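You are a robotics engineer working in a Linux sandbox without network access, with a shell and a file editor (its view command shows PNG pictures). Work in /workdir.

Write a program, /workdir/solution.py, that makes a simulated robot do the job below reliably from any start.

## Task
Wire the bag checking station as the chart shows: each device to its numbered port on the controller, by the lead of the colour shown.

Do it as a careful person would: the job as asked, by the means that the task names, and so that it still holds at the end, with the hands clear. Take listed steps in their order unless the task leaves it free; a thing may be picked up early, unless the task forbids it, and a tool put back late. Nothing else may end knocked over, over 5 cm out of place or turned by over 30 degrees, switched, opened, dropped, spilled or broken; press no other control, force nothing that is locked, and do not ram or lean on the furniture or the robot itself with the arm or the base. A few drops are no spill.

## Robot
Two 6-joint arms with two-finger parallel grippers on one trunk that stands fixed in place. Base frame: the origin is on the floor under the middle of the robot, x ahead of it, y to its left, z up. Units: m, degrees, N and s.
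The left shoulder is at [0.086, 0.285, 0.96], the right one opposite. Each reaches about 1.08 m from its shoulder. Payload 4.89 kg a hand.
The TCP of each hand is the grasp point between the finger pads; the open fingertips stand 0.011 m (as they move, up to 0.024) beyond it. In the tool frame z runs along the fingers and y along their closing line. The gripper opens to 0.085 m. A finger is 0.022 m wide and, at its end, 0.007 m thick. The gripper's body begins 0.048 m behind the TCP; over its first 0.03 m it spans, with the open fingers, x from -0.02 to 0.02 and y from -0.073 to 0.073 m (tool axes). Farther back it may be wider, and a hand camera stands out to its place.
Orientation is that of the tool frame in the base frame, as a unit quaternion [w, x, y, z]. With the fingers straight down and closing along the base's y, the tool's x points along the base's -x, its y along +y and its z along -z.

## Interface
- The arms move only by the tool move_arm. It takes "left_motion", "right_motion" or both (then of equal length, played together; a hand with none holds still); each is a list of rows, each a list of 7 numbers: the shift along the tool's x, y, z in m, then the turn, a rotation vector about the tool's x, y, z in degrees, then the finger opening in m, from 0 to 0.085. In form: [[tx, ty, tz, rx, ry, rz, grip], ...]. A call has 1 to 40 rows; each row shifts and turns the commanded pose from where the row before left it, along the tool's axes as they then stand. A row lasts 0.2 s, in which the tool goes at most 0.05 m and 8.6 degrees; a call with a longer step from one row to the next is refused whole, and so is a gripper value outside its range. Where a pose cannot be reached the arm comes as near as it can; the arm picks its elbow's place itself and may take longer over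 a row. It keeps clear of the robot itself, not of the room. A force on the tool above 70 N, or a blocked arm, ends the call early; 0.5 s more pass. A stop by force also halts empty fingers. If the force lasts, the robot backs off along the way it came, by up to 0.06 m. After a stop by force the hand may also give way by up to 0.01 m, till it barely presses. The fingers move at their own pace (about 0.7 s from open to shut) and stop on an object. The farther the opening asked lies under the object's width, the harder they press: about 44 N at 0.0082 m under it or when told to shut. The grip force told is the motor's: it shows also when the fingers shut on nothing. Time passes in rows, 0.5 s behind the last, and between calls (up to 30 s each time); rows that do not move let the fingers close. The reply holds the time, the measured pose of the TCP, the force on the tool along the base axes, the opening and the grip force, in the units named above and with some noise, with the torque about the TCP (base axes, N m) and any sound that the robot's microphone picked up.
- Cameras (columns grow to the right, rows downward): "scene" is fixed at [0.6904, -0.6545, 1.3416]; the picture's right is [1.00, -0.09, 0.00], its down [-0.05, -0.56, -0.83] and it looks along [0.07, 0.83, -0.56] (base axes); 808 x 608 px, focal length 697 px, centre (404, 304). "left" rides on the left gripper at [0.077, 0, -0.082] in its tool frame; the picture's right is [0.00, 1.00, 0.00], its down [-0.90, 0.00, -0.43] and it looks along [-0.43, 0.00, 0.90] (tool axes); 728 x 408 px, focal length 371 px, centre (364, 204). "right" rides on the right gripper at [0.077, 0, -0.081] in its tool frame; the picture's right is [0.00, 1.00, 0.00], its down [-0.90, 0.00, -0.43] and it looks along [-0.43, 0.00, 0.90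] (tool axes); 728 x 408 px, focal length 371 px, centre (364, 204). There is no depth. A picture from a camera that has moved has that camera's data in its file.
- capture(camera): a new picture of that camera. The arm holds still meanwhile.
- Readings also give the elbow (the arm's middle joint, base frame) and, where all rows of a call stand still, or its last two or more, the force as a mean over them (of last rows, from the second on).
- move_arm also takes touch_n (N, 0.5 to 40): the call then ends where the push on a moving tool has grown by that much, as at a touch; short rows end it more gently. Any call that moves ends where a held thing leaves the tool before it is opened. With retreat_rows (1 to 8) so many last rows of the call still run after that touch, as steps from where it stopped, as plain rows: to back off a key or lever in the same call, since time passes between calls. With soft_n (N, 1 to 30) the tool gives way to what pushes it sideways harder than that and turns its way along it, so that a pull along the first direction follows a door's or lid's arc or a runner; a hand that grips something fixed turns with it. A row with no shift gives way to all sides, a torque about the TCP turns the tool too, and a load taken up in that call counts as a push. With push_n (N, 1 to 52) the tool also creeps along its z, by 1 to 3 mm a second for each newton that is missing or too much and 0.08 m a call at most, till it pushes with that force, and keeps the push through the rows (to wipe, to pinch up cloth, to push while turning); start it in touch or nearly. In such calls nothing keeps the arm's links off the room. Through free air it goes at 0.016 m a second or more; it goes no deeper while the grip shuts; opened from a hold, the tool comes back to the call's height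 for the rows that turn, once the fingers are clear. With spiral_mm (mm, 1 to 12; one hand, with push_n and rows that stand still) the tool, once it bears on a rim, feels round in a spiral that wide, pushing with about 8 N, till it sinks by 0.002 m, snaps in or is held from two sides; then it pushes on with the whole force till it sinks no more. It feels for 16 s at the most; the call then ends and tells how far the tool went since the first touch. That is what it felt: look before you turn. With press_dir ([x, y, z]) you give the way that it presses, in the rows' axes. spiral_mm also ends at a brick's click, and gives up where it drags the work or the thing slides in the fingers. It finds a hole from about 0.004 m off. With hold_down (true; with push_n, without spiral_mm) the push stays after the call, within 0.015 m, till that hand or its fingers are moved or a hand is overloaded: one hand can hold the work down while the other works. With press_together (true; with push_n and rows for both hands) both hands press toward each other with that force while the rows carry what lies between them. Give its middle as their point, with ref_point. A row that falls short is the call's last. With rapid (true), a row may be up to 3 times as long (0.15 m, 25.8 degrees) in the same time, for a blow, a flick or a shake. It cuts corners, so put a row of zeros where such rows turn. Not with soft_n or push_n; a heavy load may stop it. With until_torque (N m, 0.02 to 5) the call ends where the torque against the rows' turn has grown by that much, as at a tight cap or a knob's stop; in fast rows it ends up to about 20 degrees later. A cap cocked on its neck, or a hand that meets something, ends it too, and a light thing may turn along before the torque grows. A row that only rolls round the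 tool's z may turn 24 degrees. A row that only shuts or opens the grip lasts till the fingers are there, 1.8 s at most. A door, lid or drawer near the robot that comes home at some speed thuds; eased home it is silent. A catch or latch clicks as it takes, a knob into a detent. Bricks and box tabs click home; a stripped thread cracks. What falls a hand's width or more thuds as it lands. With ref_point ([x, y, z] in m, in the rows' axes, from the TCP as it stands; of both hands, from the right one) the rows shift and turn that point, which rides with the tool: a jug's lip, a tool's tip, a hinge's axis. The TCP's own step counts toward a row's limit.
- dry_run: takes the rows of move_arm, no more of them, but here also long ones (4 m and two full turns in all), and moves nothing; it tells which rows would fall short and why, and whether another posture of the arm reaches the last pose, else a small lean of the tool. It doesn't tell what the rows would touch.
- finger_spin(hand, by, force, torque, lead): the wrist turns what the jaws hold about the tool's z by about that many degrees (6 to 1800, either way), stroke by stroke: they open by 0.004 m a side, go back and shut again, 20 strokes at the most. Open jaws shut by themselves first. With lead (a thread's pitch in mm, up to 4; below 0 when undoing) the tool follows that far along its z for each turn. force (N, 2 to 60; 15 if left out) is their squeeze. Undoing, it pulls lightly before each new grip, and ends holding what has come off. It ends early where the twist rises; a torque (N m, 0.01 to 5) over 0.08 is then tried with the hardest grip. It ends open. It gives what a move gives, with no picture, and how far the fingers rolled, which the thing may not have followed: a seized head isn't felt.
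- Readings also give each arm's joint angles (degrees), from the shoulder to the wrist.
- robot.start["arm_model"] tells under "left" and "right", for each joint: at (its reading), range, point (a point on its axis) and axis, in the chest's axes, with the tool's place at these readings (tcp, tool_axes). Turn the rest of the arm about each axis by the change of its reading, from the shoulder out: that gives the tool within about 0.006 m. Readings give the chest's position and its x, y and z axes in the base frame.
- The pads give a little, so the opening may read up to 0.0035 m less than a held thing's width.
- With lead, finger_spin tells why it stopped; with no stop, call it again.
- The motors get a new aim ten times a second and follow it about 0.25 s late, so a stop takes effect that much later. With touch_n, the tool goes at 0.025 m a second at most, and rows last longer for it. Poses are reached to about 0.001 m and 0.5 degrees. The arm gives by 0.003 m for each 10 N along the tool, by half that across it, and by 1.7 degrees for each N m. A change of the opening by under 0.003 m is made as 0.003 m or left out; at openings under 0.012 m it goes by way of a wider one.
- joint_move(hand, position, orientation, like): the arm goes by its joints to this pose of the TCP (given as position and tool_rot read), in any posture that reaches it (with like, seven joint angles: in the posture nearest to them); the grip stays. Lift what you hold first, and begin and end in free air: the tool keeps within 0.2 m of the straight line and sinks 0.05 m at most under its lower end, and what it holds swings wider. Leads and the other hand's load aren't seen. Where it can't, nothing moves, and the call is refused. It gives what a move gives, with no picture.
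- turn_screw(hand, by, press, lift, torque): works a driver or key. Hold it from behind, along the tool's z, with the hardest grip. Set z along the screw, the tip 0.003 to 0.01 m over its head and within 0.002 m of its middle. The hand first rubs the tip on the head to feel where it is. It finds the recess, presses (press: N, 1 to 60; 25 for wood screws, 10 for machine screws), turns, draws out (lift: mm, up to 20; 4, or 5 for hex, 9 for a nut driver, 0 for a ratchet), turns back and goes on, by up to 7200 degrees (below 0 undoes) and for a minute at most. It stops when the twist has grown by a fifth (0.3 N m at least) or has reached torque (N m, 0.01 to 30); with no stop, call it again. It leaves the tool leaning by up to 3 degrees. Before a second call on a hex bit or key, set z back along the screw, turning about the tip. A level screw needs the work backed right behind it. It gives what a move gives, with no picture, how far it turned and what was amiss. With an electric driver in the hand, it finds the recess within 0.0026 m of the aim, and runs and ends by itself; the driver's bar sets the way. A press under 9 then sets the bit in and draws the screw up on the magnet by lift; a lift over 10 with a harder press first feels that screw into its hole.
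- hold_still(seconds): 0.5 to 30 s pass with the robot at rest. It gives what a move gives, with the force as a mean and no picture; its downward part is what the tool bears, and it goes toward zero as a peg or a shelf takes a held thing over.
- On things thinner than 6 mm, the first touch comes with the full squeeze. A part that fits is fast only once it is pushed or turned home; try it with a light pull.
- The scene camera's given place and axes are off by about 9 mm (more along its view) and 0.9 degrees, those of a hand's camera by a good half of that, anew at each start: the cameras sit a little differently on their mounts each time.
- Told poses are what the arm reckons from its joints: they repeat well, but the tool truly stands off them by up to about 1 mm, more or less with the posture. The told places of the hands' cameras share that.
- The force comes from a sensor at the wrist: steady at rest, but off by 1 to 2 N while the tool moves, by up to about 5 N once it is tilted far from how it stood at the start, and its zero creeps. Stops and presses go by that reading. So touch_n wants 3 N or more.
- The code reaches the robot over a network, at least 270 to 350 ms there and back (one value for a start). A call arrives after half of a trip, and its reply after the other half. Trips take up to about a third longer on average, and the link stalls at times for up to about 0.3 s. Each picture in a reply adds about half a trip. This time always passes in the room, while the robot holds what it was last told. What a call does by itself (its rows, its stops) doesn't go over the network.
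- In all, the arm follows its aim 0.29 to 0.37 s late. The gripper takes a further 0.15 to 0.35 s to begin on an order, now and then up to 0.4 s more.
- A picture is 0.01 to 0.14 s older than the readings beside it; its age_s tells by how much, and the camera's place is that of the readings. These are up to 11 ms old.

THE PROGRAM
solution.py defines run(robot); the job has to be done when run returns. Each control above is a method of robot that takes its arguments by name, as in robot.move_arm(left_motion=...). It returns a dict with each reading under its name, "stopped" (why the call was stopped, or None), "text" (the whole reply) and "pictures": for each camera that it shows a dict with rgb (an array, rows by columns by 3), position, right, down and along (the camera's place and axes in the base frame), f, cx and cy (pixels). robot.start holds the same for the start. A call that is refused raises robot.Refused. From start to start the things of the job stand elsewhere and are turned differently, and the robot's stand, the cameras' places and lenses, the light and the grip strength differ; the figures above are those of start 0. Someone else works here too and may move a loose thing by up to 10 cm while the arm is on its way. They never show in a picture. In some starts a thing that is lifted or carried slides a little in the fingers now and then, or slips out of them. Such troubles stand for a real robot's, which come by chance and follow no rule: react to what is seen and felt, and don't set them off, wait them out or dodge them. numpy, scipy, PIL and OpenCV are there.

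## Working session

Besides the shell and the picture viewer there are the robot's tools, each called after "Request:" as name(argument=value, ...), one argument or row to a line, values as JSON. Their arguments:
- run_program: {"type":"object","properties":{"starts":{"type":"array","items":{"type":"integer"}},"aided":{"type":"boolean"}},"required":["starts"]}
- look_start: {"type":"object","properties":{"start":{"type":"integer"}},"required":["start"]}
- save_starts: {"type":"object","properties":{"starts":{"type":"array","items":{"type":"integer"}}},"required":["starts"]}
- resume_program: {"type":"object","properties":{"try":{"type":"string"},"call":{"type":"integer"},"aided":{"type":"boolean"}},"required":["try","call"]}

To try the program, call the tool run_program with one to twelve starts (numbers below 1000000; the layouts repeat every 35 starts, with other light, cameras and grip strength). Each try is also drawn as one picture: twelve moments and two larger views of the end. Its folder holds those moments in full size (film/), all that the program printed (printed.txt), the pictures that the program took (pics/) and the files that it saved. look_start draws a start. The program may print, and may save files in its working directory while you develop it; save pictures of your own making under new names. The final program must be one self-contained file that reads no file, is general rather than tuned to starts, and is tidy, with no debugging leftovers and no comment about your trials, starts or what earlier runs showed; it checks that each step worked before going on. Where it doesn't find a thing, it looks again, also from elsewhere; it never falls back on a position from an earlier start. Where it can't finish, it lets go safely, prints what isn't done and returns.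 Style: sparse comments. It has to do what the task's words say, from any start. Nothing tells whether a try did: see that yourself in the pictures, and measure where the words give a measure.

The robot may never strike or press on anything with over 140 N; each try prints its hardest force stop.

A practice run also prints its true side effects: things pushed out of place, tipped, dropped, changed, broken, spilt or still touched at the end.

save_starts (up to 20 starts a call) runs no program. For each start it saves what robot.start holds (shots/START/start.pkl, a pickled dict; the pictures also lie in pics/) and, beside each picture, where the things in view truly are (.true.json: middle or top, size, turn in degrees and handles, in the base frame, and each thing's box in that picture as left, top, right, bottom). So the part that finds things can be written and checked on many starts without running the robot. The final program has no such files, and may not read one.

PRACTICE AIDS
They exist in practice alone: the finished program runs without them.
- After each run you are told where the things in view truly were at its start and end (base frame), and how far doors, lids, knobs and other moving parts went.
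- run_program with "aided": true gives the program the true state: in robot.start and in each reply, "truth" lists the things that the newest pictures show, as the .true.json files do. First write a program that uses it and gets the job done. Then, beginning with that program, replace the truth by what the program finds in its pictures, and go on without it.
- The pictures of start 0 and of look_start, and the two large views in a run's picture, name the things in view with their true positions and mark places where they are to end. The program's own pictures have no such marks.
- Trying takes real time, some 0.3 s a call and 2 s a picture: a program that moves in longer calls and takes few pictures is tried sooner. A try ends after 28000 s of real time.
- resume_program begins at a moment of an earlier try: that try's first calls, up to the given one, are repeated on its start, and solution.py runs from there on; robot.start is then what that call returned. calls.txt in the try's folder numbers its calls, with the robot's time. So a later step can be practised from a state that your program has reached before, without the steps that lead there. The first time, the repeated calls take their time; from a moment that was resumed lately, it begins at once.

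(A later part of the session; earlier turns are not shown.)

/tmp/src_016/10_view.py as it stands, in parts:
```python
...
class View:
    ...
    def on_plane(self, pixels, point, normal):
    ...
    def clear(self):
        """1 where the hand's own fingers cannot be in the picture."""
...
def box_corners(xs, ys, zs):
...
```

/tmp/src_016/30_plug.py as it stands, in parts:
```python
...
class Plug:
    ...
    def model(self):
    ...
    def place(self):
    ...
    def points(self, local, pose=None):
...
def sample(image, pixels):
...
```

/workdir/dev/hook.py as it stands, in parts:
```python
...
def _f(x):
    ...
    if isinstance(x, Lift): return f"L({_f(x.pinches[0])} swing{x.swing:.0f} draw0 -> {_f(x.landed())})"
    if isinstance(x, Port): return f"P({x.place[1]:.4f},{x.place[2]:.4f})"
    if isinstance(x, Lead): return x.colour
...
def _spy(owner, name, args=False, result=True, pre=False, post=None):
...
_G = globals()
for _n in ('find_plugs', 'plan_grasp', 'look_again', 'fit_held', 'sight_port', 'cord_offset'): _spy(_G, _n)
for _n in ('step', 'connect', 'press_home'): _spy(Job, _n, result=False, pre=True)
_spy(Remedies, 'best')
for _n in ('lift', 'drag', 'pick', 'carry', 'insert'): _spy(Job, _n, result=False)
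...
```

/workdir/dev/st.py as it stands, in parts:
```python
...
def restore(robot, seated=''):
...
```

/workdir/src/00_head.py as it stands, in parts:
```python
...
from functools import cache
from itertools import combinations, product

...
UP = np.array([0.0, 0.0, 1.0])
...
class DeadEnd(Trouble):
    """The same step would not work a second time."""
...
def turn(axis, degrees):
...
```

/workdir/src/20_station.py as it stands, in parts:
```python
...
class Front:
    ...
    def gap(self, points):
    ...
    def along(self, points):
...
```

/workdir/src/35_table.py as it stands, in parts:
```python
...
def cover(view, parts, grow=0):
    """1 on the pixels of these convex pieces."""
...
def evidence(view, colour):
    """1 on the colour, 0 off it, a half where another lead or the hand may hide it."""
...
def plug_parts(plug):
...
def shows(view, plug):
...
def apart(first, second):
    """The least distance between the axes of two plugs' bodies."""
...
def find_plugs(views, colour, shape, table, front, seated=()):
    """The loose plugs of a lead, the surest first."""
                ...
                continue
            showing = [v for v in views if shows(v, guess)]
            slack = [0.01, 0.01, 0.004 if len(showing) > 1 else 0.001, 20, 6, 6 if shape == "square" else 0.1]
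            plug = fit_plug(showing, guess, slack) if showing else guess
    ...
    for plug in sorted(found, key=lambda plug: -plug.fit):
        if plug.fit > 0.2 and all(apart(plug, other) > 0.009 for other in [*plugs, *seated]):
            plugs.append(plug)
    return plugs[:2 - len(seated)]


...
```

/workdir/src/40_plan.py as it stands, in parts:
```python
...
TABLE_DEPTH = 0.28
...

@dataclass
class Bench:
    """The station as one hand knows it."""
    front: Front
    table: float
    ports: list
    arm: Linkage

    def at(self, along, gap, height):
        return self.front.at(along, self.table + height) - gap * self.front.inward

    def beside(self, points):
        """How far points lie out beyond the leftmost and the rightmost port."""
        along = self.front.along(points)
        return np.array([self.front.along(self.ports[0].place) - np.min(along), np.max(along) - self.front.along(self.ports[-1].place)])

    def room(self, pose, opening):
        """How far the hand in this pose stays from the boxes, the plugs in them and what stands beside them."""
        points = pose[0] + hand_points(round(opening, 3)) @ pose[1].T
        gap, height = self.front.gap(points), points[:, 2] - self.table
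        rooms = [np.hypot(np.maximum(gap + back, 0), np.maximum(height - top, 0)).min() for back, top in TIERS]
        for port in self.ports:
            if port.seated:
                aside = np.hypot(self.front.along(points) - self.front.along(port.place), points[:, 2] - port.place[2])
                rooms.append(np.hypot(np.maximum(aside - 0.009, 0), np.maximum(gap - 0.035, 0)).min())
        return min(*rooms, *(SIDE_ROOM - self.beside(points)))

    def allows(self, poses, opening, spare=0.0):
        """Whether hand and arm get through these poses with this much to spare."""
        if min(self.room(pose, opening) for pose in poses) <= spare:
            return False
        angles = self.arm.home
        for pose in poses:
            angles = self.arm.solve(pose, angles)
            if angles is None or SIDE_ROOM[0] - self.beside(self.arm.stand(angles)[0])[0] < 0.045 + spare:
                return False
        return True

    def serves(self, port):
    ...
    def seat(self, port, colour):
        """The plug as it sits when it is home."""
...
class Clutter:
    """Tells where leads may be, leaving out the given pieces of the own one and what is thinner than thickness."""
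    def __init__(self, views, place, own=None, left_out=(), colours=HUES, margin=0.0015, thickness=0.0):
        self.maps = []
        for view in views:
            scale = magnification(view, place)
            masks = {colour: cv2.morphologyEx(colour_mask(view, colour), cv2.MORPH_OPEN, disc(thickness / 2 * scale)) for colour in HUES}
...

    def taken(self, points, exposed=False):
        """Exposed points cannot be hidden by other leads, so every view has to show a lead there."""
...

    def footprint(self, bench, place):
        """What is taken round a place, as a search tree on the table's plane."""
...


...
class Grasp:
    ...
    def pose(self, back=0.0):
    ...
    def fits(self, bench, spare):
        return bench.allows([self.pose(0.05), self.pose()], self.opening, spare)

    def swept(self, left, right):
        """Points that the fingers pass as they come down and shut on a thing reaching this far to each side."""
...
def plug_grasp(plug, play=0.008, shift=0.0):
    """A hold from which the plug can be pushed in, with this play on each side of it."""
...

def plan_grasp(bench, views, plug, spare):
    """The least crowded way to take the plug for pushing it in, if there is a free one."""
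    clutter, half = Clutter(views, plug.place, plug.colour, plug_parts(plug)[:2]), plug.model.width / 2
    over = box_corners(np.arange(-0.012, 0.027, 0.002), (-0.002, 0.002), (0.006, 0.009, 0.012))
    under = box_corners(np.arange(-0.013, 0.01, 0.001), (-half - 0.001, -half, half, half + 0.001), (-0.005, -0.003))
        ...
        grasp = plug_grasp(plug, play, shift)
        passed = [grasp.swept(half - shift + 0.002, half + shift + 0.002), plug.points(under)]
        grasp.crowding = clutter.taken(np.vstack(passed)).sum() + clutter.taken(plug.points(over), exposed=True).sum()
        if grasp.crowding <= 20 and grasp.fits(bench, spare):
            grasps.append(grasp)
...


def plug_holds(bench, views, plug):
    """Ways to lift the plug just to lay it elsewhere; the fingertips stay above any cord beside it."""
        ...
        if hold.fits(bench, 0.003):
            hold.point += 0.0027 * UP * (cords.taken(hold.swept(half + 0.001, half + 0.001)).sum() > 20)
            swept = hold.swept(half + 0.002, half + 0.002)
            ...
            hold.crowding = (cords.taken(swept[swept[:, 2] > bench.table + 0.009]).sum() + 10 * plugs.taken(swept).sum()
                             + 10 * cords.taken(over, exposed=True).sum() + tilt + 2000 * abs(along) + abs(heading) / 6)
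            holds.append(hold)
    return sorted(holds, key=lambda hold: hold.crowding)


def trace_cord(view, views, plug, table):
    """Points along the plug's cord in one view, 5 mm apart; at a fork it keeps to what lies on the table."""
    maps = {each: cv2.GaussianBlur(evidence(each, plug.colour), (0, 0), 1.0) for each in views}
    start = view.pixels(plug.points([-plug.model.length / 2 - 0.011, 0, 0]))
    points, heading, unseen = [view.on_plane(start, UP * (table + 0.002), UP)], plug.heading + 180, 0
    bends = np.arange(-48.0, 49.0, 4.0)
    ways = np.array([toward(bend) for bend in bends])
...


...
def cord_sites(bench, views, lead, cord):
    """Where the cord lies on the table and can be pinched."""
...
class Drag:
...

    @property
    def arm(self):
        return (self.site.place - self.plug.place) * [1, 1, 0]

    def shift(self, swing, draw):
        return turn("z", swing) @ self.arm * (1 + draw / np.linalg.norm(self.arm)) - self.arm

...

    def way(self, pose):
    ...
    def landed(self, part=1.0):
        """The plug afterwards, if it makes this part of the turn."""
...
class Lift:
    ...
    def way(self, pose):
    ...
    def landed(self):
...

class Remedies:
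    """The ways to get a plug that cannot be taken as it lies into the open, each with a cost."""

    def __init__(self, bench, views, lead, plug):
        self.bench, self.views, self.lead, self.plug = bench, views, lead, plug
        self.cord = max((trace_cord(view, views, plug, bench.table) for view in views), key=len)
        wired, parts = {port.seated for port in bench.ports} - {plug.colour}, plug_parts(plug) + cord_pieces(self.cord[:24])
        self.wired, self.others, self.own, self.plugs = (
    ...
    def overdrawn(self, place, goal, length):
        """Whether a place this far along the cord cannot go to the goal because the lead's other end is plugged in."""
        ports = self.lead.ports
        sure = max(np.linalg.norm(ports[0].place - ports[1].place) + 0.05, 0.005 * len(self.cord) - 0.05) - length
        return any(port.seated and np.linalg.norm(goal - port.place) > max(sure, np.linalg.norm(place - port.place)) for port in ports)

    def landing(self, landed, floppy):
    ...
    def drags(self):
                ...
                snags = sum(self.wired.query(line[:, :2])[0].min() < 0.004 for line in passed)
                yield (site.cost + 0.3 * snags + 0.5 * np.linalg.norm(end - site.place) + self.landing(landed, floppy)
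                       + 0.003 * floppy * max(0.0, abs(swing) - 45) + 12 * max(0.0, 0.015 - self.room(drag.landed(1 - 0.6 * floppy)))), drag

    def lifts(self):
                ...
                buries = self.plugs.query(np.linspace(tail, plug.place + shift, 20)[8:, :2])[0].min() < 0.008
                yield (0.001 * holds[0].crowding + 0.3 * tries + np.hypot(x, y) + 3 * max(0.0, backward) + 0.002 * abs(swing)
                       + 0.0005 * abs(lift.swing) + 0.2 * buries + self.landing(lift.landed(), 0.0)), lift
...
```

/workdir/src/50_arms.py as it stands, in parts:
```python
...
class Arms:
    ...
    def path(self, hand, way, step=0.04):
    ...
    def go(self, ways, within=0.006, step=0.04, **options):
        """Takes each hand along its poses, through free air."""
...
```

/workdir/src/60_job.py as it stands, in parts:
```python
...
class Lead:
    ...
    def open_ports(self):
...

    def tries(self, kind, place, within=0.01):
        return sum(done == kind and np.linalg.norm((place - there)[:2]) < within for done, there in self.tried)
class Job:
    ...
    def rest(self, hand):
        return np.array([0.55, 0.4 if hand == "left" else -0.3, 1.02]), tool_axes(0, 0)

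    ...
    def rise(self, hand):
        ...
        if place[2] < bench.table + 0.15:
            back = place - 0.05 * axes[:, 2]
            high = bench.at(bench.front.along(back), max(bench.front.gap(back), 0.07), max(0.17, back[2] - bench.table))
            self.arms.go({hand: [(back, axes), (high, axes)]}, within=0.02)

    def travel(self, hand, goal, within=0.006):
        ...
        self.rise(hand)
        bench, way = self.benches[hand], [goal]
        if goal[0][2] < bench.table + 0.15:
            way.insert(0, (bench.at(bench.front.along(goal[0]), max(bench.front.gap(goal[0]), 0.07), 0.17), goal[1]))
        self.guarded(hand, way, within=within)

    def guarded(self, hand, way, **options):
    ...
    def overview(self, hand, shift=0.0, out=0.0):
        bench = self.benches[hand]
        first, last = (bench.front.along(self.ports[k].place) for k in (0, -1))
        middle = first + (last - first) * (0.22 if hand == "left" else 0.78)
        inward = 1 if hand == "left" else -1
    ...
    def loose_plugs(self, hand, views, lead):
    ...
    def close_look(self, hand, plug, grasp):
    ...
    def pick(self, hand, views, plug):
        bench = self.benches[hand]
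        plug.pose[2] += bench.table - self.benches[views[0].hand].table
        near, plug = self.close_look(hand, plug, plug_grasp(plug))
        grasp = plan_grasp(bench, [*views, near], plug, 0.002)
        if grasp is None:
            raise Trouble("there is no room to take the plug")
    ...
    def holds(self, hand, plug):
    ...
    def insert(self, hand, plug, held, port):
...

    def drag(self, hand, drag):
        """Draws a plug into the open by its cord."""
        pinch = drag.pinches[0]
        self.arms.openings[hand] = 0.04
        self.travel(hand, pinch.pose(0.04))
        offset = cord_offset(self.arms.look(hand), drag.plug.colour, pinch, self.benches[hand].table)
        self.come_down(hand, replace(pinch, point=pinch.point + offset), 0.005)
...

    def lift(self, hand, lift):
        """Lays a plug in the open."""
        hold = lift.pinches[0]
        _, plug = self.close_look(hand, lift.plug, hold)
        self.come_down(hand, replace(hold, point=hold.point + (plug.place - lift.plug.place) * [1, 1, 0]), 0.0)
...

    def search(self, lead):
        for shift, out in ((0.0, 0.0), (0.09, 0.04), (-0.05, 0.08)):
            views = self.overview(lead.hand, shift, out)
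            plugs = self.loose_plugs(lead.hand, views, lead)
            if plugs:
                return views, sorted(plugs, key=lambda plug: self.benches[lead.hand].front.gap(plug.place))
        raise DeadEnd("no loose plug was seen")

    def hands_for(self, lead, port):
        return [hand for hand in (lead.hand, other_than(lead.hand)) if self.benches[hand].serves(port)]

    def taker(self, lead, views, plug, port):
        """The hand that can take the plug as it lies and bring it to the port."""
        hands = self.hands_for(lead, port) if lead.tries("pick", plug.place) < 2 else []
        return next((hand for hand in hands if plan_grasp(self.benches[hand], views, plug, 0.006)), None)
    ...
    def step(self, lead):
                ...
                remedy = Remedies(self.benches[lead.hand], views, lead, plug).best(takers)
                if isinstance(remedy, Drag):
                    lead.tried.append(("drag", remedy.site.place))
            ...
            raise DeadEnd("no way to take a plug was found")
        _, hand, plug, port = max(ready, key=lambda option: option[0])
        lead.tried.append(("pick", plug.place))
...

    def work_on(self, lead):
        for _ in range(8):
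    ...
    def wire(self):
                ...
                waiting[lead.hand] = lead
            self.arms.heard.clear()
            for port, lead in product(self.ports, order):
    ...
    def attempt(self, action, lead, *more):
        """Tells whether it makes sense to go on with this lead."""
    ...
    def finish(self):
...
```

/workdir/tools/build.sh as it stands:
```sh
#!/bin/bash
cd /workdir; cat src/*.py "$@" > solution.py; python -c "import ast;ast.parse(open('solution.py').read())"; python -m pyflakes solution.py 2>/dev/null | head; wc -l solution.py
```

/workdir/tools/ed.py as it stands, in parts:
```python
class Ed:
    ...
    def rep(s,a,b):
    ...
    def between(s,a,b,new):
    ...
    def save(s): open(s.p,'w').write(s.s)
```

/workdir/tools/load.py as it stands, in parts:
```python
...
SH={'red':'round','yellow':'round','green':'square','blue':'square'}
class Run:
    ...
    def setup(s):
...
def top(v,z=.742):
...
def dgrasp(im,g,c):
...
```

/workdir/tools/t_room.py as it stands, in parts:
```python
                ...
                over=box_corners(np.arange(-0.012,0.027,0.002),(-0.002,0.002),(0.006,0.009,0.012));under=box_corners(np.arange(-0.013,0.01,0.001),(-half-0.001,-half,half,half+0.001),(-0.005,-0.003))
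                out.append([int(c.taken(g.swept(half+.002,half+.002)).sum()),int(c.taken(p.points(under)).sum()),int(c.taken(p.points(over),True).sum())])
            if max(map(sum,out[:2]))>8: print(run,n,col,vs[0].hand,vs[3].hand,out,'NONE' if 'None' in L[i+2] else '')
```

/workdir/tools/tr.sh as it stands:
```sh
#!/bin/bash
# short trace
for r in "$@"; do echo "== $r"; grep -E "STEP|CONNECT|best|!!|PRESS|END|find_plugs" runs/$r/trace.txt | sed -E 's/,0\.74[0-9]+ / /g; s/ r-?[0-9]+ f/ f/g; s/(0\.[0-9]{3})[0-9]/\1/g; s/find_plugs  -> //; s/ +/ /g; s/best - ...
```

View /workdir/view/a.png

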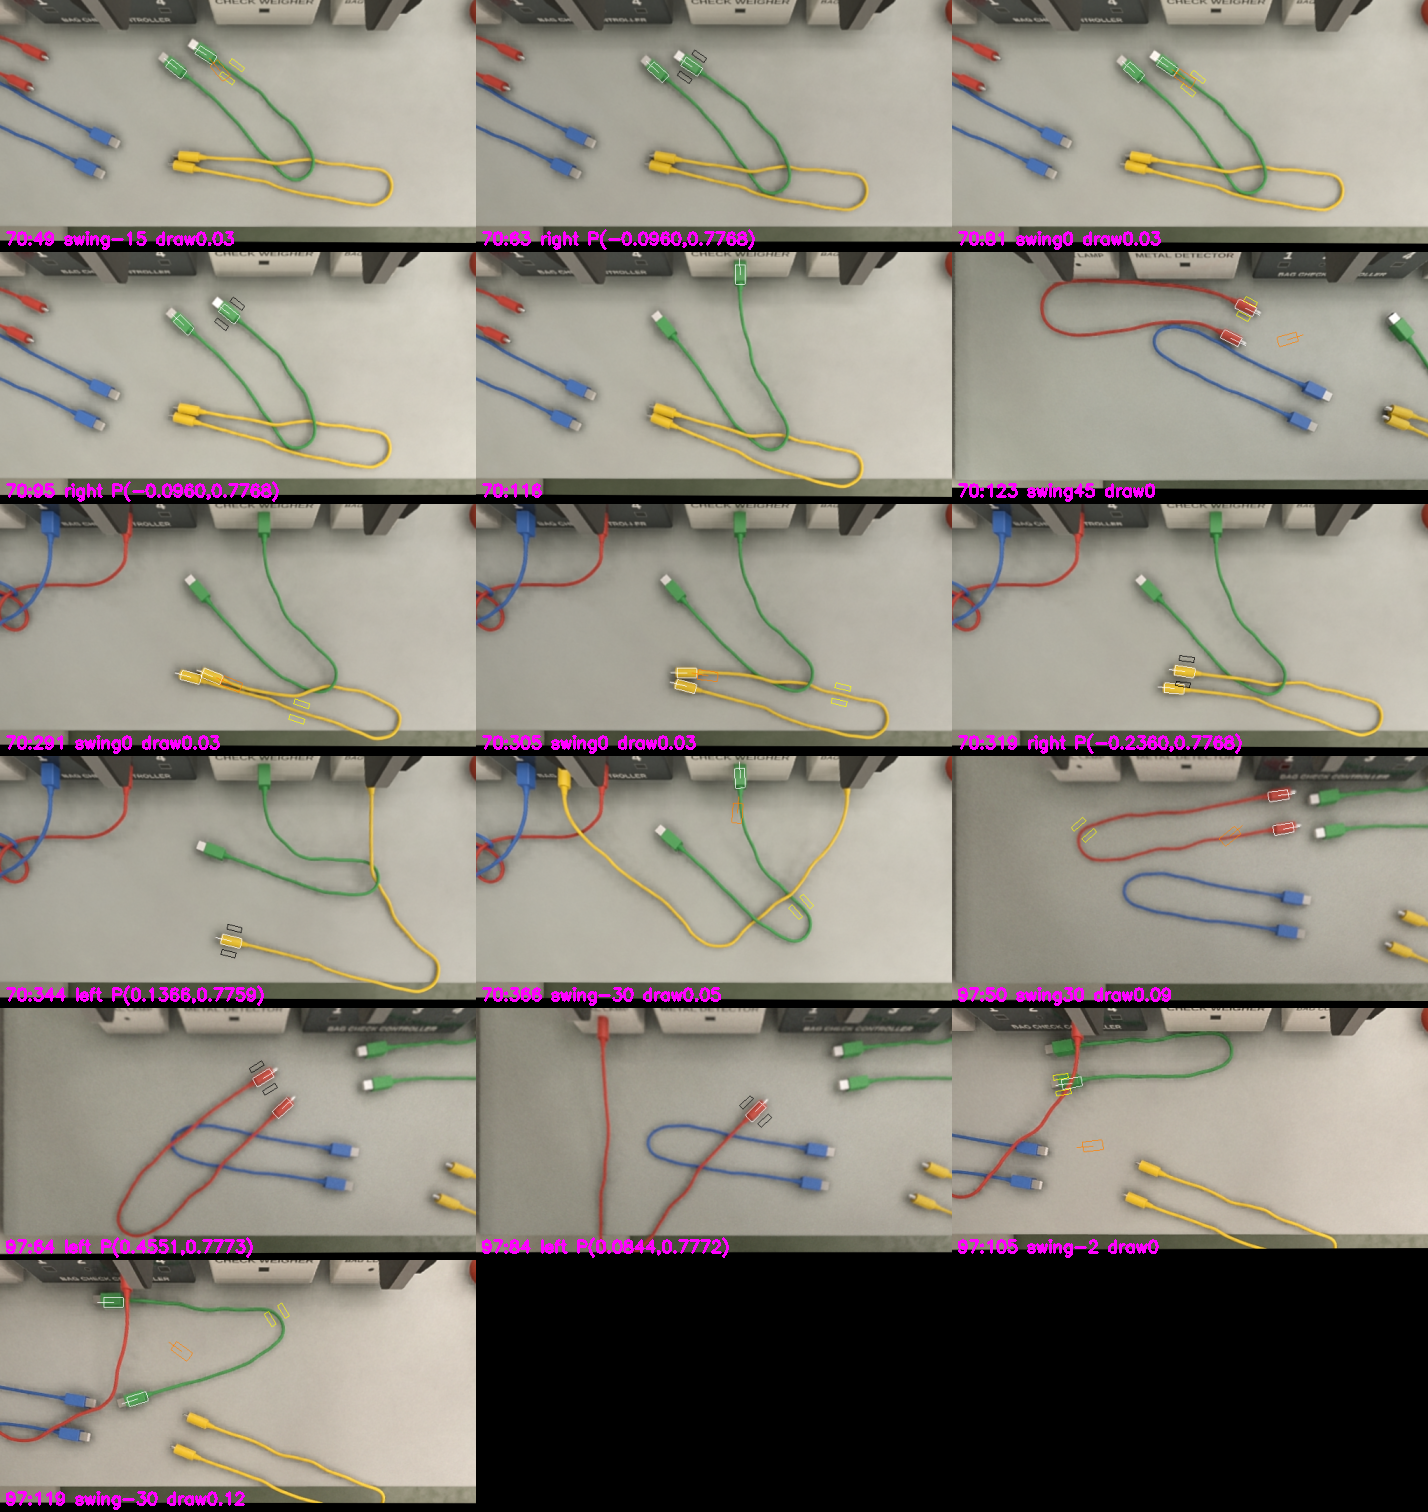

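```bash
cd /workdir; cp -r src /tmp/src_026; python - <<'E'
import sys; sys.path.insert(0,'tools')
from ed import Ed
e=Ed('src/40_plan.py')
e.rep('''        self.maps = []
        for view in views:
            scale''','''        self.maps, self.level = [], place[2] + 0.005
        for view in views:
            scale''')
e.between('    def taken(self, points, exposed','    def footprint','''    def taken(self, points):
        """Low points may be hidden by the own lead; higher ones have to show a lead in every view."""
        shown, ruled_out = np.zeros((2, len(points)), bool)
        for view, leads, bare in self.maps:
            pixels = view.pixels(points)
            on = sample(leads, pixels) > 0.5
            shown |= on
            ruled_out |= np.where(points[:, 2] > self.level, ~on & (sample(view.clear(), pixels) > 0.5), sample(bare, pixels) > 0.5)
        return shown & ~ruled_out

''')
e.rep('''        passed = [grasp.swept(half - shift + 0.002, half + shift + 0.002), plug.points(under)]
        grasp.crowding = clutter.taken(np.vstack(passed)).sum() + clutter.taken(plug.points(over), exposed=True).sum()
''','''        passed = [grasp.swept(half - shift + 0.002, half + shift + 0.002), plug.points(over), plug.points(under)]
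        grasp.crowding = clutter.taken(np.vstack(passed)).sum()
''')
e.rep('cords.taken(over, exposed=True)','cords.taken(over)')
e.rep('''def plan_grasp(bench, views, plug, spare):
    """The least crowded way to take the plug for pushing it in, if there is a free one."""
    clutter, half = Clutter(views, plug.place, plug.colour, plug_parts(plug)[:2]), plug.model.width / 2
''','''def plan_grasp(bench, views, plug, spare):
    """The least crowded way to take the plug for pushing it in, if there is a free one."""
    clutter, half = Clutter(views, plug.place, plug.colour, plug_parts(plug)[:2]), plug.model.width / 2
''')
e.rep('''        return bench.allows([self.pose(0.05), self.pose()], self.opening, spare)''','''        return bench.allows([bench.above(self.pose(0.05)), self.pose(0.05), self.pose()], self.opening, spare)''')
e.rep('''    def beside(self, points):''','''    def above(self, pose):
        """The pose raised to where the hand can pass over everything on the table."""
        return self.at(self.front.along(pose[0]), max(self.front.gap(pose[0]), 0.07), max(pose[0][2] - self.table, 0.17)), pose[1]

    def beside(self, points):''')
e.save()
e=Ed('src/60_job.py')
e.rep('''            back = place - 0.05 * axes[:, 2]
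            high = bench.at(bench.front.along(back), max(bench.front.gap(back), 0.07), max(0.17, back[2] - bench.table))
            self.arms.go({hand: [(back, axes), (high, axes)]}, within=0.02)
''','''            back = place - 0.05 * axes[:, 2], axes
            self.arms.go({hand: [back, bench.above(back)]}, within=0.02)
''')
e.rep('''        bench, way = self.benches[hand], [goal]
        if goal[0][2] < bench.table + 0.15:
            way.insert(0, (bench.at(bench.front.along(goal[0]), max(bench.front.gap(goal[0]), 0.07), 0.17), goal[1]))
        self.guarded(hand, way, within=within)
''','''        bench = self.benches[hand]
        self.guarded(hand, [bench.above(goal), goal] if goal[0][2] < bench.table + 0.15 else [goal], within=within)
''')
e.rep('''np.array([0.55, 0.4 if hand == "left" else -0.3, 1.02])''','''np.array([0.55, 0.4, 1.02] if hand == "left" else [0.5, -0.43, 1.04])''')
e.save()
e=Ed('src/35_table.py')
e.rep('''        if plug.fit > 0.2 and all(apart(plug, other) > 0.009 for other in [*plugs, *seated]):
''','''        if plug.fit > 0.2 and front.gap(plug.place) > 0.004 and all(apart(plug, other) > 0.009 for other in plugs):
''')
e.rep('''            showing = [v for v in views if shows(v, guess)]
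''','''            if sample(cover(view, [part for plug in seated for part in plug_parts(plug)], 2), view.pixels(guess.place[None]))[0]:
                continue
            showing = [v for v in views if shows(v, guess)]
''')
e.save()
E
sed -i 's/c.taken(p.points(over),True)/c.taken(p.points(over))/' tools/t_room.py; python tools/t_room.py 026_start{101,102,85,97,70,92,99} | grep -v "right left"
python tools/t_plan.py 026_start102:202:red:456 026_start102:148:red:56:1 026_start101:334:yellow:0124567 026_start99:209:blue:01456 026_start89:256:yellow:0124567 026_start70:49:green 026_start70:116:green:6 026_start74:215:yellow:012456
```

```text
026_start102 164 red left left [[0, 0, 0], [0, 29, 0], [829, 36, 16]] NONE
026_start97 208 blue left left [[24, 0, 0], [12, 0, 0], [328, 0, 0]] NONE
026_start70 321 yellow right right [[31, 0, 0], [31, 0, 0], [500, 0, 0]] 
026_start99 65 green right right [[15, 0, 0], [12, 0, 0], [283, 0, 0]] 
026_start99 190 blue left left [[0, 0, 12], [0, 0, 1], [220, 0, 1]] 
026_start102:202:red:456 grasp 0 drag 0.09 lift 0.26 ('Drag', -21, 0.0, 0, -60) 1.6
026_start102:148:red:56:1 grasp 0 drag 0.10 lift 0.26 ('Drag', -20, 0.0, 0, -60) 1.9
026_start101:334:yellow:0124567 grasp None drag 0.11 lift 0.19 ('Drag', 78, 0.0, 0, 30) 1.5
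026_start99:209:blue:01456 grasp None drag 0.12 lift 0.19 ('Drag', -89, 0.0, 0, -15) 1.7
026_start89:256:yellow:0124567 grasp None drag 0.67 lift 0.58 ('Lift', 78, 45.0, 490, -1) 1.4
026_start70:49:green grasp None drag 0.04 lift 0.15 ('Drag', 53, 0.0, 0, -15) 1.5
026_start70:116:green:6 grasp 0 drag 0.04 lift 0.03 ('Lift', 39, 0.0, 7, -2) 1.2
026_start74:215:yellow:012456 grasp None drag 0.71 lift 0.21 ('Lift', -123, 15.0, 131, 12) 1.5
```

View /workdir/view/a.png

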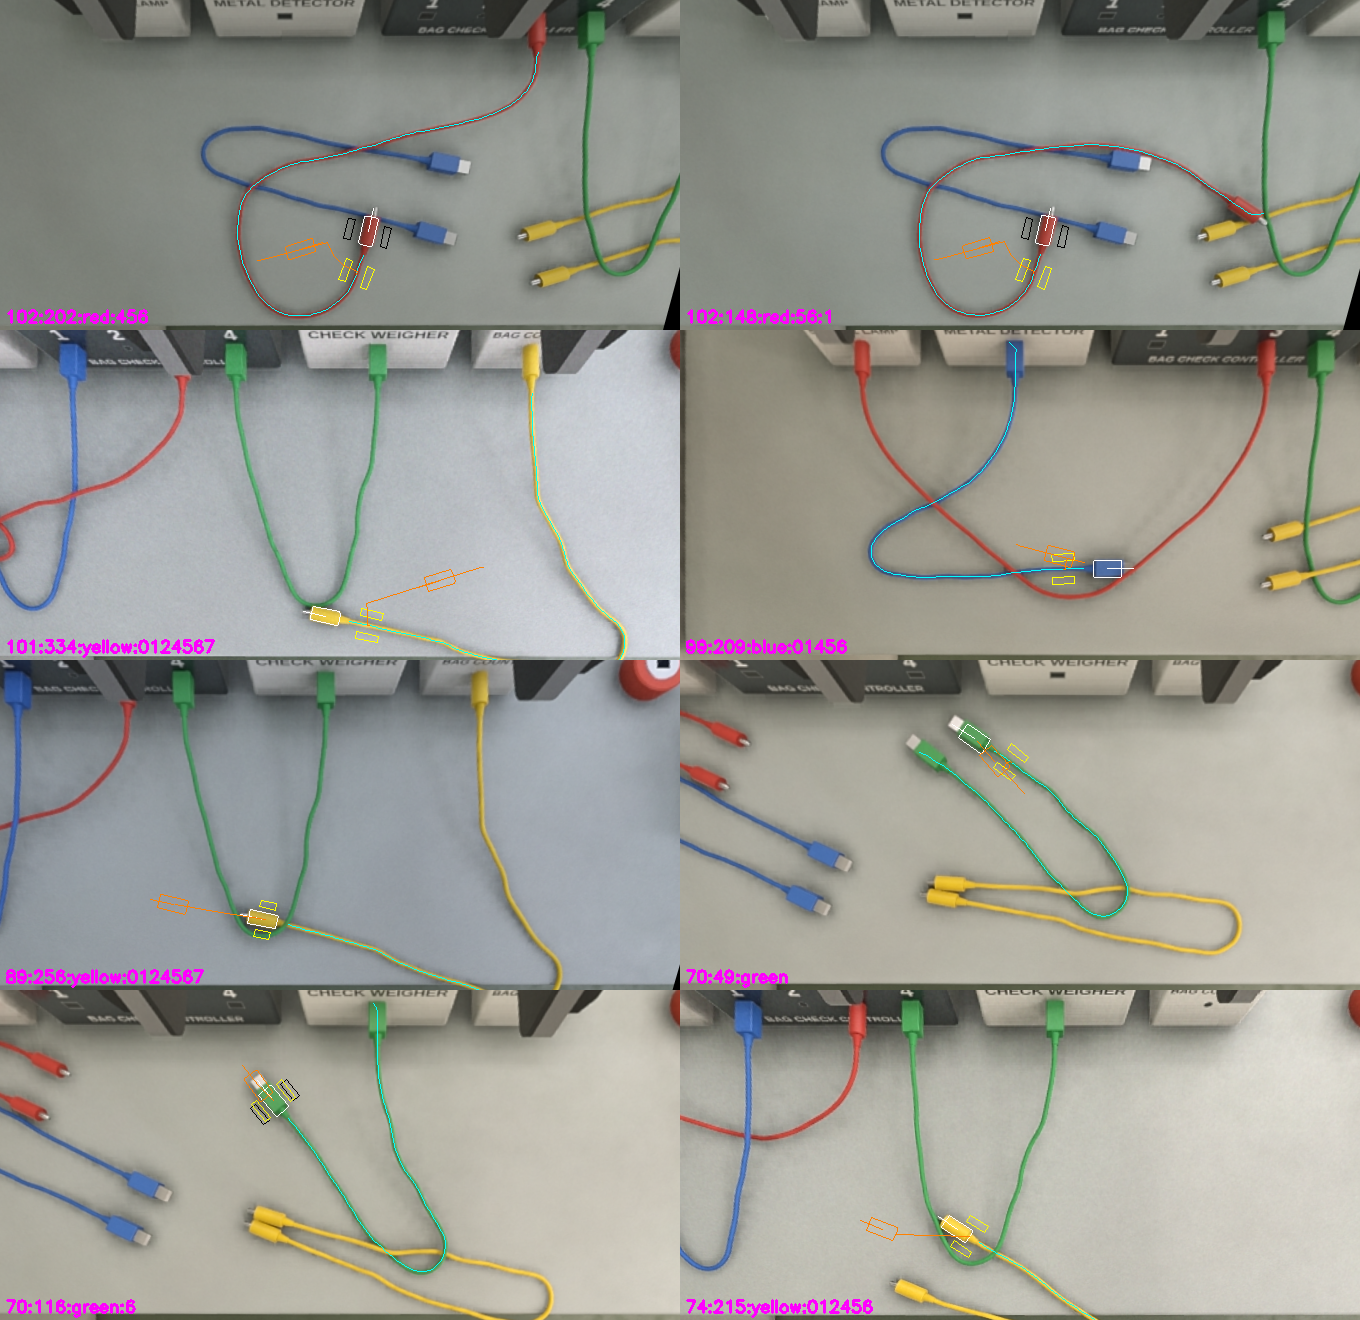

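```bash
cd /workdir; python - <<'E'
import sys; sys.path.insert(0,'tools')
from ed import Ed
e=Ed('src/00_head.py');e.rep('from itertools import combinations, product','from itertools import combinations, permutations, product').save()
e=Ed('src/40_plan.py')
e.between('''            hold.point += 0.0027''','''            holds.append(hold)''','''            raised = tilt < 20 and cords.taken(hold.swept(half + 0.001, half + 0.001)).sum() > 20
            hold.point += 0.0027 * raised * UP
            swept = hold.swept(half + 0.002, half + 0.002)
            over = plug.points(box_corners(along + np.arange(-0.011, 0.0111, 0.001), (-0.002, 0, 0.002), (0.007, 0.01)))
            hold.crowding = (cords.taken(swept[swept[:, 2] > bench.table + 0.009 * raised]).sum() + 5 * plugs.taken(swept).sum()
                             + 5 * cords.taken(over).sum() + tilt ** 2 / 20 + 2000 * abs(along) + abs(heading) / 6)
''')
e.rep('''def trace_cord(view, views, plug, table):
    """Points along the plug's cord in one view, 5 mm apart; at a fork it keeps to what lies on the table."""
    maps = {each: cv2.GaussianBlur(evidence(each, plug.colour), (0, 0), 1.0) for each in views}
    start = view.pixels(plug.points([-plug.model.length / 2 - 0.011, 0, 0]))
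    points, heading, unseen = [view.on_plane(start, UP * (table + 0.002), UP)], plug.heading + 180, 0
''','''def trace_cord(view, views, colour, start, heading, table):
    """Points along a cord in one view, 5 mm apart; at a fork it keeps to what lies on the table."""
    maps = {each: cv2.GaussianBlur(evidence(each, colour), (0, 0), 1.0) for each in views}
    points, unseen = [view.on_plane(view.pixels(start), UP * (table + 0.002), UP)], 0
''')
e.rep('''        self.cord = max((trace_cord(view, views, plug, bench.table) for view in views), key=len)
''','''        boot = plug.points([-plug.model.length / 2 - 0.011, 0, 0])
        self.cord = max((trace_cord(view, views, plug.colour, boot, plug.heading + 180, bench.table) for view in views), key=len)
        self.near_edge = np.clip((bench.front.gap(self.cord).max() - TABLE_DEPTH + 0.06) / 0.04, 0, 1)
''')
e.rep('''                yield (site.cost + 0.3 * snags + 0.5 * np.linalg.norm(end - site.place) + self.landing(landed, floppy)
                       + 0.003 * floppy * max(0.0, abs(swing) - 45) + 12 * max(0.0, 0.015 - self.room(drag.landed(1 - 0.6 * floppy)))), drag
''','''                yield (0.2 + site.cost + 0.2 * snags + 0.5 * np.linalg.norm(end - site.place) + self.landing(landed, floppy)
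                       + self.near_edge * (0.1 + 3 * draw) + 0.003 * floppy * max(0.0, abs(swing) - 45)
                       + 12 * max(0.0, 0.015 - self.room(drag.landed(1 - 0.6 * floppy)))), drag
''')
e.rep('yield (0.001 * holds[0].crowding + 0.3 * tries + np.hypot(x, y) + 3 * max(0.0, backward) + 0.002 * abs(swing)','yield (0.0015 * holds[0].crowding + 0.3 * tries + np.hypot(x, y) + 3 * max(0.0, backward) + 0.002 * abs(swing)')
e.rep('''class Remedies:
''','''@dataclass
class Haul:
    """The cord of a plug that hangs over the table's edge is pinched there and drawn in."""
    site: Site
    shift: np.ndarray
    swing: float
    height: float
    pinches: list

    def way(self, pose):
        return [(self.site.place + part * self.shift + turn("z", part * self.swing) @ (pose[0] - self.site.place) + up * UP,
                 turn("z", part * self.swing) @ pose[1]) for part, up in ((0, 0.02), (0.5, self.height), (1, self.height / 2), (1, 0.012))]


def plan_haul(bench, views, lead):
    """A haul toward the lead's open port, no farther than its plugged-in end allows."""
    front, rim = bench.front, bench.at(np.arange(-0.7, 0.7, 0.001), TABLE_DEPTH, 0.002)
    levels = gaussian_filter1d(sum(sample(evidence(view, lead.colour), view.pixels(rim)) for view in views), 1.0)
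    if levels.max() < 0.5 or len(lead.open_ports) != 1:
        return None
    cord = max((trace_cord(view, views, lead.colour, rim[np.argmax(levels)], front.heading + slant, bench.table)
                for view, slant in product(views, (-50, 0, 50))), key=lambda cord: len(cord) * (front.gap(cord).min() < TABLE_DEPTH - 0.05))
    fixed = next(port for port in lead.ports if port.seated).place
    side = np.sign(front.along(lead.open_ports[0].place) - front.along(fixed))
    for site in cord_sites(bench, views, lead, cord):
        reach = max(np.linalg.norm(site.place - fixed), 0.005 * len(cord) - site.length)
        for aside in (0.2, 0.16, 0.12, 0.08, 0.04):
            shift = bench.at(front.along(fixed) + side * aside, 0.09, 0.002) - site.place
            room = reach ** 2 - np.sum((site.place + shift / 2 - fixed)[:2] ** 2)
            for pinch in site.pinches if np.hypot(aside, 0.09) < reach - 0.03 else ():
                haul = Haul(site, shift, 45 * np.sign(-shift @ front.rightward), min(np.sqrt(max(room, 0.002)), 0.16), [pinch])
                if bench.allows(haul.way(pinch.pose()), pinch.opening, 0.003):
                    return haul
    return None


class Remedies:
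''')
e.save()
e=Ed('src/60_job.py')
e.rep('''    def tries(self, kind''','''    @property
    def span(self):
        return np.linalg.norm(self.ports[0].place - self.ports[1].place)

    def tries(self, kind''')
e.rep('''    def drag(self, hand, drag):
        """Draws a plug into the open by its cord."""
        pinch = drag.pinches[0]
''','''    def drag(self, lead, drag):
        """Draws a plug into the open by its cord."""
        hand, pinch = lead.hand, drag.pinches[0]
        lead.tried.append(("drag", drag.site.place))
''')
e.rep('drag.plug.colour, pinch','lead.colour, pinch')
e.rep('''    def lift(self, hand, lift):
        """Lays a plug in the open."""
        hold = lift.pinches[0]
''','''    def lift(self, lead, lift):
        """Lays a plug in the open."""
        hand, hold = lead.hand, lift.pinches[0]
        lead.tried.append(("lift", lift.plug.place))
''')
e.between('    def search(self, lead):','    def hands_for','''    def search(self, lead):
        """The lead's loose plugs: one about to go over the table's edge first, else the one nearest to the boxes."""
        def urgency(plug):
            gap = self.benches[lead.hand].front.gap(plug.place)
            return gap if gap < TABLE_DEPTH - 0.04 else -gap

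        for shift, out in ((0.0, 0.0), (0.09, 0.04), (-0.05, 0.08)):
            views = self.overview(lead.hand, shift, out)
            plugs = self.loose_plugs(lead.hand, views, lead)
            if plugs or plan_haul(self.benches[lead.hand], views, lead):
                return views, sorted(plugs, key=urgency)
        raise DeadEnd("no loose plug was seen")

''')
e.between('''                if isinstance(remedy, Drag):''','''        _, hand, plug, port = max(''','''                if remedy:
                    return (self.lift if isinstance(remedy, Lift) else self.drag)(lead, remedy)
        if not ready:
            haul = plan_haul(self.benches[lead.hand], views, lead)
            if haul is None:
                raise DeadEnd("no way to take a plug was found")
            return self.drag(lead, haul)
''')
e.between('    def work_on(self, lead):','''            self.arms.heard.clear()''','''    def order(self):
        """The leads in the order in which a wired cord is least in the way of those that follow."""
        plugs = {lead: self.loose_plugs(lead.hand, self.seen[lead.hand], lead) for lead in self.leads}
        cramped = {lead: not all(plug_holds(self.benches[lead.hand], self.seen[lead.hand], plug) for plug in plugs[lead])
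                   for lead in self.leads}

        def hindrance(first, later):
            front = self.benches[later.hand].front
            covered = sum(front.gap(plug.place) < 0.13 and abs(front.along(plug.place) - front.along(port.place)) < 0.055
                          for plug, port in product(plugs[later], first.ports))
            return covered + (first.hand == later.hand) * (0.5 * cramped[later] + 0.2 * (first.span < later.span))

        return min(permutations(self.leads), key=lambda order: sum(hindrance(*pair) for pair in combinations(order, 2)))

    def wire(self):
        order = self.order()
        for _ in range(5):
            for lead in order:
                for _ in range(8):
                    if not lead.open_ports or "pop" in self.arms.heard or not self.attempt(self.step, lead):
                        break
''')
e.rep('''        plug.pose[2] += bench.table - self.benches[views[0].hand].table
        near, plug = self.close_look(hand, plug, plug_grasp(plug))
        grasp = plan_grasp(bench, [*views, near], plug, 0.002)
''','''        earlier = plug_parts(plug)[:2]
        plug.pose[2] += bench.table - self.benches[views[0].hand].table
        near, plug = self.close_look(hand, plug, plug_grasp(plug))
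        grasp = plan_grasp(bench, [*views, near], plug, 0.002, earlier)
''')
e.save()
e=Ed('src/40_plan.py')
e.rep('def plan_grasp(bench, views, plug, spare):','def plan_grasp(bench, views, plug, spare, earlier=()):')
e.rep('''plug.colour, plug_parts(plug)[:2]), plug.model.width / 2
    over =''','''plug.colour, [*plug_parts(plug)[:2], *earlier]), plug.model.width / 2
    over =''')
e.rep('''        ports = self.lead.ports
        sure = max(np.linalg.norm(ports[0].place - ports[1].place) + 0.05, 0.005 * len(self.cord) - 0.05) - length
        return any(port.seated and np.linalg.norm(goal - port.place) > max(sure, np.linalg.norm(place - port.place)) for port in ports)
''','''        sure = max(self.lead.span + 0.05, 0.005 * len(self.cord) - 0.05) - length
        return any(port.seated and np.linalg.norm(goal - port.place) > max(sure, np.linalg.norm(place - port.place))
                   for port in self.lead.ports)
''')
e.save()
e=Ed('dev/hook.py')
e.rep("    if isinstance(x, Port):","    if isinstance(x, Haul): return f\"H({_f(x.pinches[0])} shift{_f(x.shift)} up{x.height:.2f})\"\n    if isinstance(x, Port):")
e.rep("'sight_port', 'cord_offset')","'sight_port', 'cord_offset', 'plan_haul')").rep("_spy(Remedies, 'best')","_spy(Remedies, 'best'); _spy(Job, 'order')").save()
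E
sed -i 's/STEP|CONNECT|best/STEP|CONNECT|best|order|plan_haul/' tools/tr.sh
cat > tools/t_haul.py <<'E'
exec(open('/workdir/tools/load.py').read())
ims=[];PORTS={'red':(4,0),'blue':(2,1),'yellow':(3,7),'green':(5,6)}
for a in sys.argv[1:]:
    run,n,col,*rest=a.split(':');R=Run(run).setup();vs=R.before(int(n),3);vs=[vs[1],vs[0],vs[2]];h=vs[0].hand;b=R.benches[h];t0=time.time()
    for c,ks in PORTS.items():
        for k in ks:
            if rest and str(k) in rest[0]: R.ports[k].seated=c
    lead=Lead(col,1,[R.ports[k] for k in PORTS[col]],h);im=top(vs[0])
    print(a,[p.pose[:4] for p in find_plugs(vs,col,SH[col],b.table,b.front,[b.seat(p,col) for p in lead.ports if p.seated])])
    D=plan_haul(b,vs,lead);print(D and (D.shift,D.swing,D.height,D.pinches[0]),time.time()-t0)
    if D: dgrasp(im,D.pinches[0],(255,255,0));cv2.polylines(im,[px([w[0]+w[1][:,2]*.024 for w in D.way(D.pinches[0].pose())])],False,(255,128,0),1)
    ims+=[label(crop(im,h)[:330],a[9:])]
mont(ims,2,'/workdir/view/a.png')
E
python tools/t_plan.py 026_start102:202:red:456 026_start101:334:yellow:0124567 026_start99:209:blue:01456 026_start89:256:yellow:0124567 026_start70:49:green 026_start74:215:yellow:012456:1 021_start67:140:red:56 021_start66:94:red; cp view/a.png view/b.png
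python tools/t_haul.py 026_start74:252:yellow:0123456 026_start99:280:yellow:0124567 026_start102:288:red:12456 026_start74:406:yellow:0123456
```

```text
026_start102:202:red:456 grasp 0 drag 0.56 lift 0.27 ('Lift', -13, 0.0, 18, -16) 1.6
026_start101:334:yellow:0124567 grasp None drag 0.69 lift 0.23 ('Lift', -102, 15.0, 78, -2) 1.6
026_start99:209:blue:01456 grasp None drag 0.32 lift 0.26 ('Lift', 90, 15.0, 134, 23) 2.0
026_start89:256:yellow:0124567 grasp None drag 1.04 lift 0.97 ('Lift', 78, 0.0, 585, -1) 1.7
026_start70:49:green grasp None drag 0.24 lift 0.19 ('Lift', 56, 30.0, 54, 34) 1.6
026_start74:215:yellow:012456:1 grasp 0 drag 9.00 lift 0.07 ('Lift', 68, 0.0, 11, -5) 1.5
021_start67:140:red:56 grasp None drag 9.00 lift 0.56 ('Lift', 54, 45.0, 110, 26) 1.2
021_start66:94:red grasp None drag 0.69 lift 0.27 ('Lift', 53, 15.0, 36, 45) 1.3
026_start74:252:yellow:0123456 []
(array([ 0.1712, -0.1153,  0.    ]), np.float64(-45.0), 0.16, Grasp(point=array([0.6235, 0.0488, 0.7403]), heading=14.024808966293705, tilt=0.0, opening=0.016, crowding=0.0)) 0.4572269916534424
026_start99:280:yellow:0124567 []
(array([ 0.1229, -0.0325,  0.    ]), np.float64(-45.0), 0.16, Grasp(point=array([ 0.6728, -0.0029,  0.7399]), heading=16.079619717961897, tilt=0.0, opening=0.016, crowding=0.0)) 0.5445187091827393
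026_start102:288:red:12456 []
(array([0.1705, 0.1047, 0.    ]), np.float64(45.0), 0.16, Grasp(point=array([0.6233, 0.2293, 0.7404]), heading=-12.946123262394677, tilt=0.0, opening=0.016, crowding=0.0)) 0.14648079872131348
026_start74:406:yellow:0123456 []
(array([ 0.1717, -0.1077,  0.    ]), np.float64(-45.0), 0.16, Grasp(point=array([0.623 , 0.0412, 0.7403]), heading=19.029999457229675, tilt=0.0, opening=0.016, crowding=0.0)) 0.4074289798736572
```

View /workdir/view/a.png

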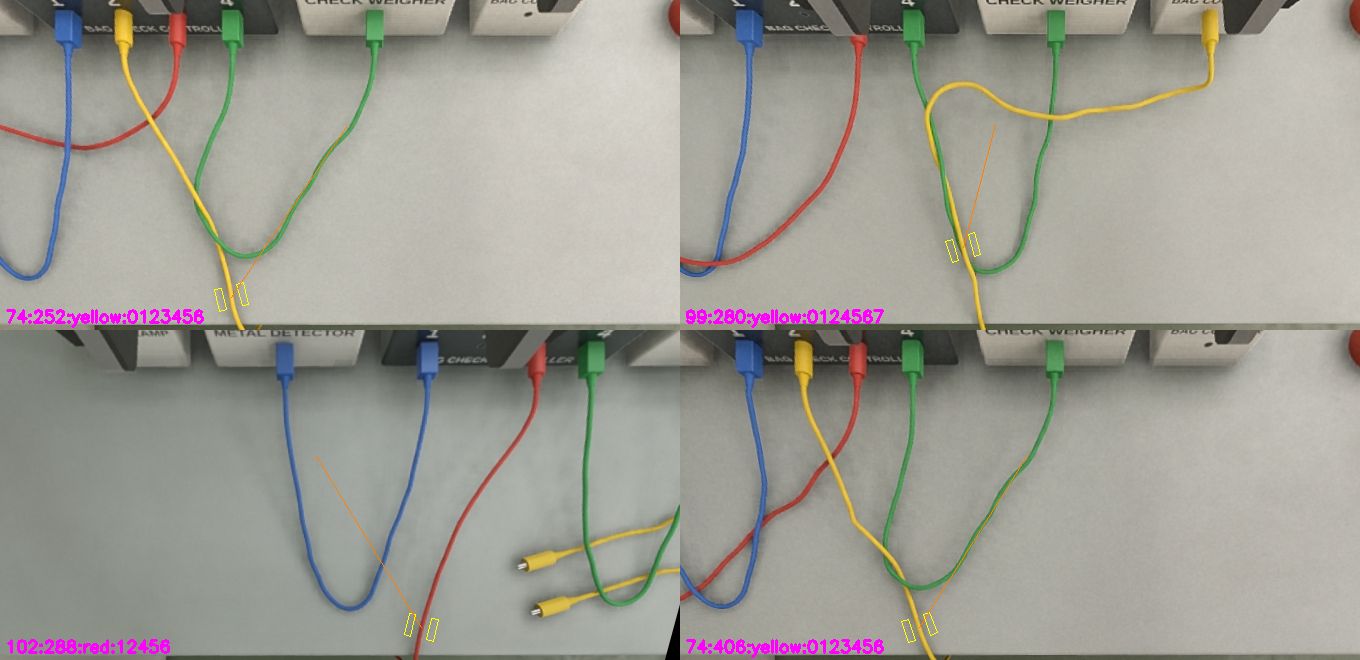

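```bash
cd /workdir; cat tools/mkst.py dev/e11.py; python tools/mkst.py 026_start102; sed -n 285,292p runs/026_start102/calls.txt | cut -c1-100
```

```text
import pickle,numpy as np,sys
d='/workdir/runs/'+sys.argv[1]
M,B,P=pickle.load(open(d+'/state.pkl','rb'))
l=lambda x: x.tolist() if isinstance(x,(np.ndarray,np.generic)) else x
s=({h:l(m) for h,m in M.items()},{h:[l(x) for x in b] for h,b in B.items()},[[l(x) for x in p] for p in P])
log=pickle.load(open(d+'/log.pkl','rb'))
open('/workdir/dev/st.py','w').write('\nSTATE='+repr(s)+'\nARM='+repr({k:log[0][2][k] for k in ('arm_model','chest position','chest axes')})+'''
_L=Linkage.__init__
Linkage.__init__=lambda s,st,h:_L(s,ARM,h)
def restore(robot, seated=''):
    job = Job(robot); A = job.arms
    M, B, P = STATE
    A.mounts.update({h: np.array(m) for h, m in M.items()}); job.ports += [Port(np.array(p[0]), *p[1:]) for p in P]
    job.benches = {h: Bench(Front(np.array(b[0]), b[1]), b[2], job.ports, job.linkages[h]) for h, b in B.items()}
    p = job.ports
    job.leads = [Lead('blue', 1, [p[2], p[1]], 'left'), Lead('yellow', 2, [p[3], p[7]], 'right'), Lead('red', 3, [p[4], p[0]], 'left'), Lead('green', 4, [p[5], p[6]], 'right')]
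    for lead in job.leads:
        for port in lead.ports:
            if str(p.index(port)) in seated: port.seated = lead.colour; port.used = True
    for h in HANDS: A.openings[h] = 0.0 if A.reading[h + '_gripper_force'] > 10 else min(0.085, A.width(h))
    return job
''')

def run(robot):
    job = restore(robot); A = job.arms; hand = min(HANDS, key=lambda h: A.pose(h)[0][2]); X = np.array([1.0, 0, 0])
    x0 = A.pose(hand)[0].copy(); print(Rotation.from_matrix(A.pose(hand)[1] @ tool_axes(0, 20).T).as_rotvec(degrees=True).round(1), A.reading[hand + '_ft_torque'])
    def step(d, r=(0,0,0)):
        R = A.pose(hand)[1]
        A.play({hand: [np.r_[np.array(d) @ R, np.array(r) @ R, 0].tolist(), [0.0] * 7]})
        print(f"{r}{np.round((A.pose(hand)[0]-x0)*1e3,1)}{A.force(hand)}{A.reading.get('heard') or ''}")
    for r in ((0,0,3), (0,0,-6), (0,0,3), (0,3,0), (0,-6,0), (0,3,0), (4,0,0), (-8,0,0)):
        if 'snap' not in A.heard: step(0.0005 * X, r)
285 576.2 s move_arm
286 576.5 s capture
287 578.7 s move_arm
288 579.0 s capture
289 581.0 s move_arm
290 581.3 s capture
291 583.4 s move_arm
292 583.7 s capture
```

```bash
cd /workdir; cat > dev/e12.py <<'E'

def run(robot):
    job = restore(robot, '12456'); lead = job.leads[2]
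    pickle.dump((job.arms.mounts, {h: (b.front.point, b.front.heading, b.table) for h, b in job.benches.items()}, [(p.place, p.shape, p.on_controller) for p in job.ports]), open('state.pkl', 'wb'))
    for _ in range(6):
        if not lead.open_ports or not job.attempt(job.step, lead): break
    job.finish()
E
tools/build.sh dev/st.py dev/e12.py dev/hook.py
```

```text
1838 solution.py
```

Request:
resume_program(
  try="026_start102",
  call=287,
)

```text
start 102: the program ran to its end; ended at 678 s after 51 calls; force stops 0; side effects: none; picture: runs/027_start102/film.png
truly, at the start (base frame, m): blue lead middle [0.755, 0.34, 0.743]; blue plug middle [0.719, 0.208, 0.747], turned 175.0 degrees; blue plug middle [0.767, 0.203, 0.747], turned 175.0 degrees; yellow lead middle [0.714, -0.049, 0.743]; yellow plug middle [0.644, 0.101, 0.747], turned 17.0 degrees; yellow plug middle [0.69, 0.115, 0.747], turned 17.0 degrees; red lead middle [0.91, 0.344, 0.813]; red plug middle [0.816, 0.266, 0.748], turned 146.0 degrees; red plug middle [0.857, 0.237, 0.747], turned 145.0 degrees; green lead middle [0.849, -0.104, 0.743]; green plug middle [0.805, 0.022, 0.747], turned 16.0 degrees; green plug middle [0.851, 0.035, 0.747], turned 16.0 degrees
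truly, at the end (base frame, m): blue lead middle [0.741, 0.3, 0.758]; blue plug middle [0.872, 0.235, 0.778], turned -90.0 degrees; blue plug middle [0.872, 0.365, 0.778], turned -90.0 degrees; yellow lead middle [0.714, -0.049, 0.743]; yellow plug middle [0.645, 0.101, 0.747], turned 17.0 degrees; yellow plug middle [0.69, 0.115, 0.747], turned 17.0 degrees; red lead middle [0.656, 0.235, 0.691]; red plug middle [0.587, 0.246, 0.454], turned 171.0 degrees; red plug middle [0.869, 0.136, 0.778], turned -93.0 degrees; green lead middle [0.742, 0.028, 0.761]; green plug middle [0.872, 0.085, 0.778], turned -90.0 degrees; green plug middle [0.872, -0.045, 0.778], turned -90.0 degrees; cracked wheel middle [0.771, -0.59, 0.824], turned -90.0 degrees
red lead: a move was stopped: stopped in row 6 (left hand): the force on the tool changed by as much as was asked; the commanded pose now lies on the row's line, as far along as the tool got
red lead: no loose plug was seen
```

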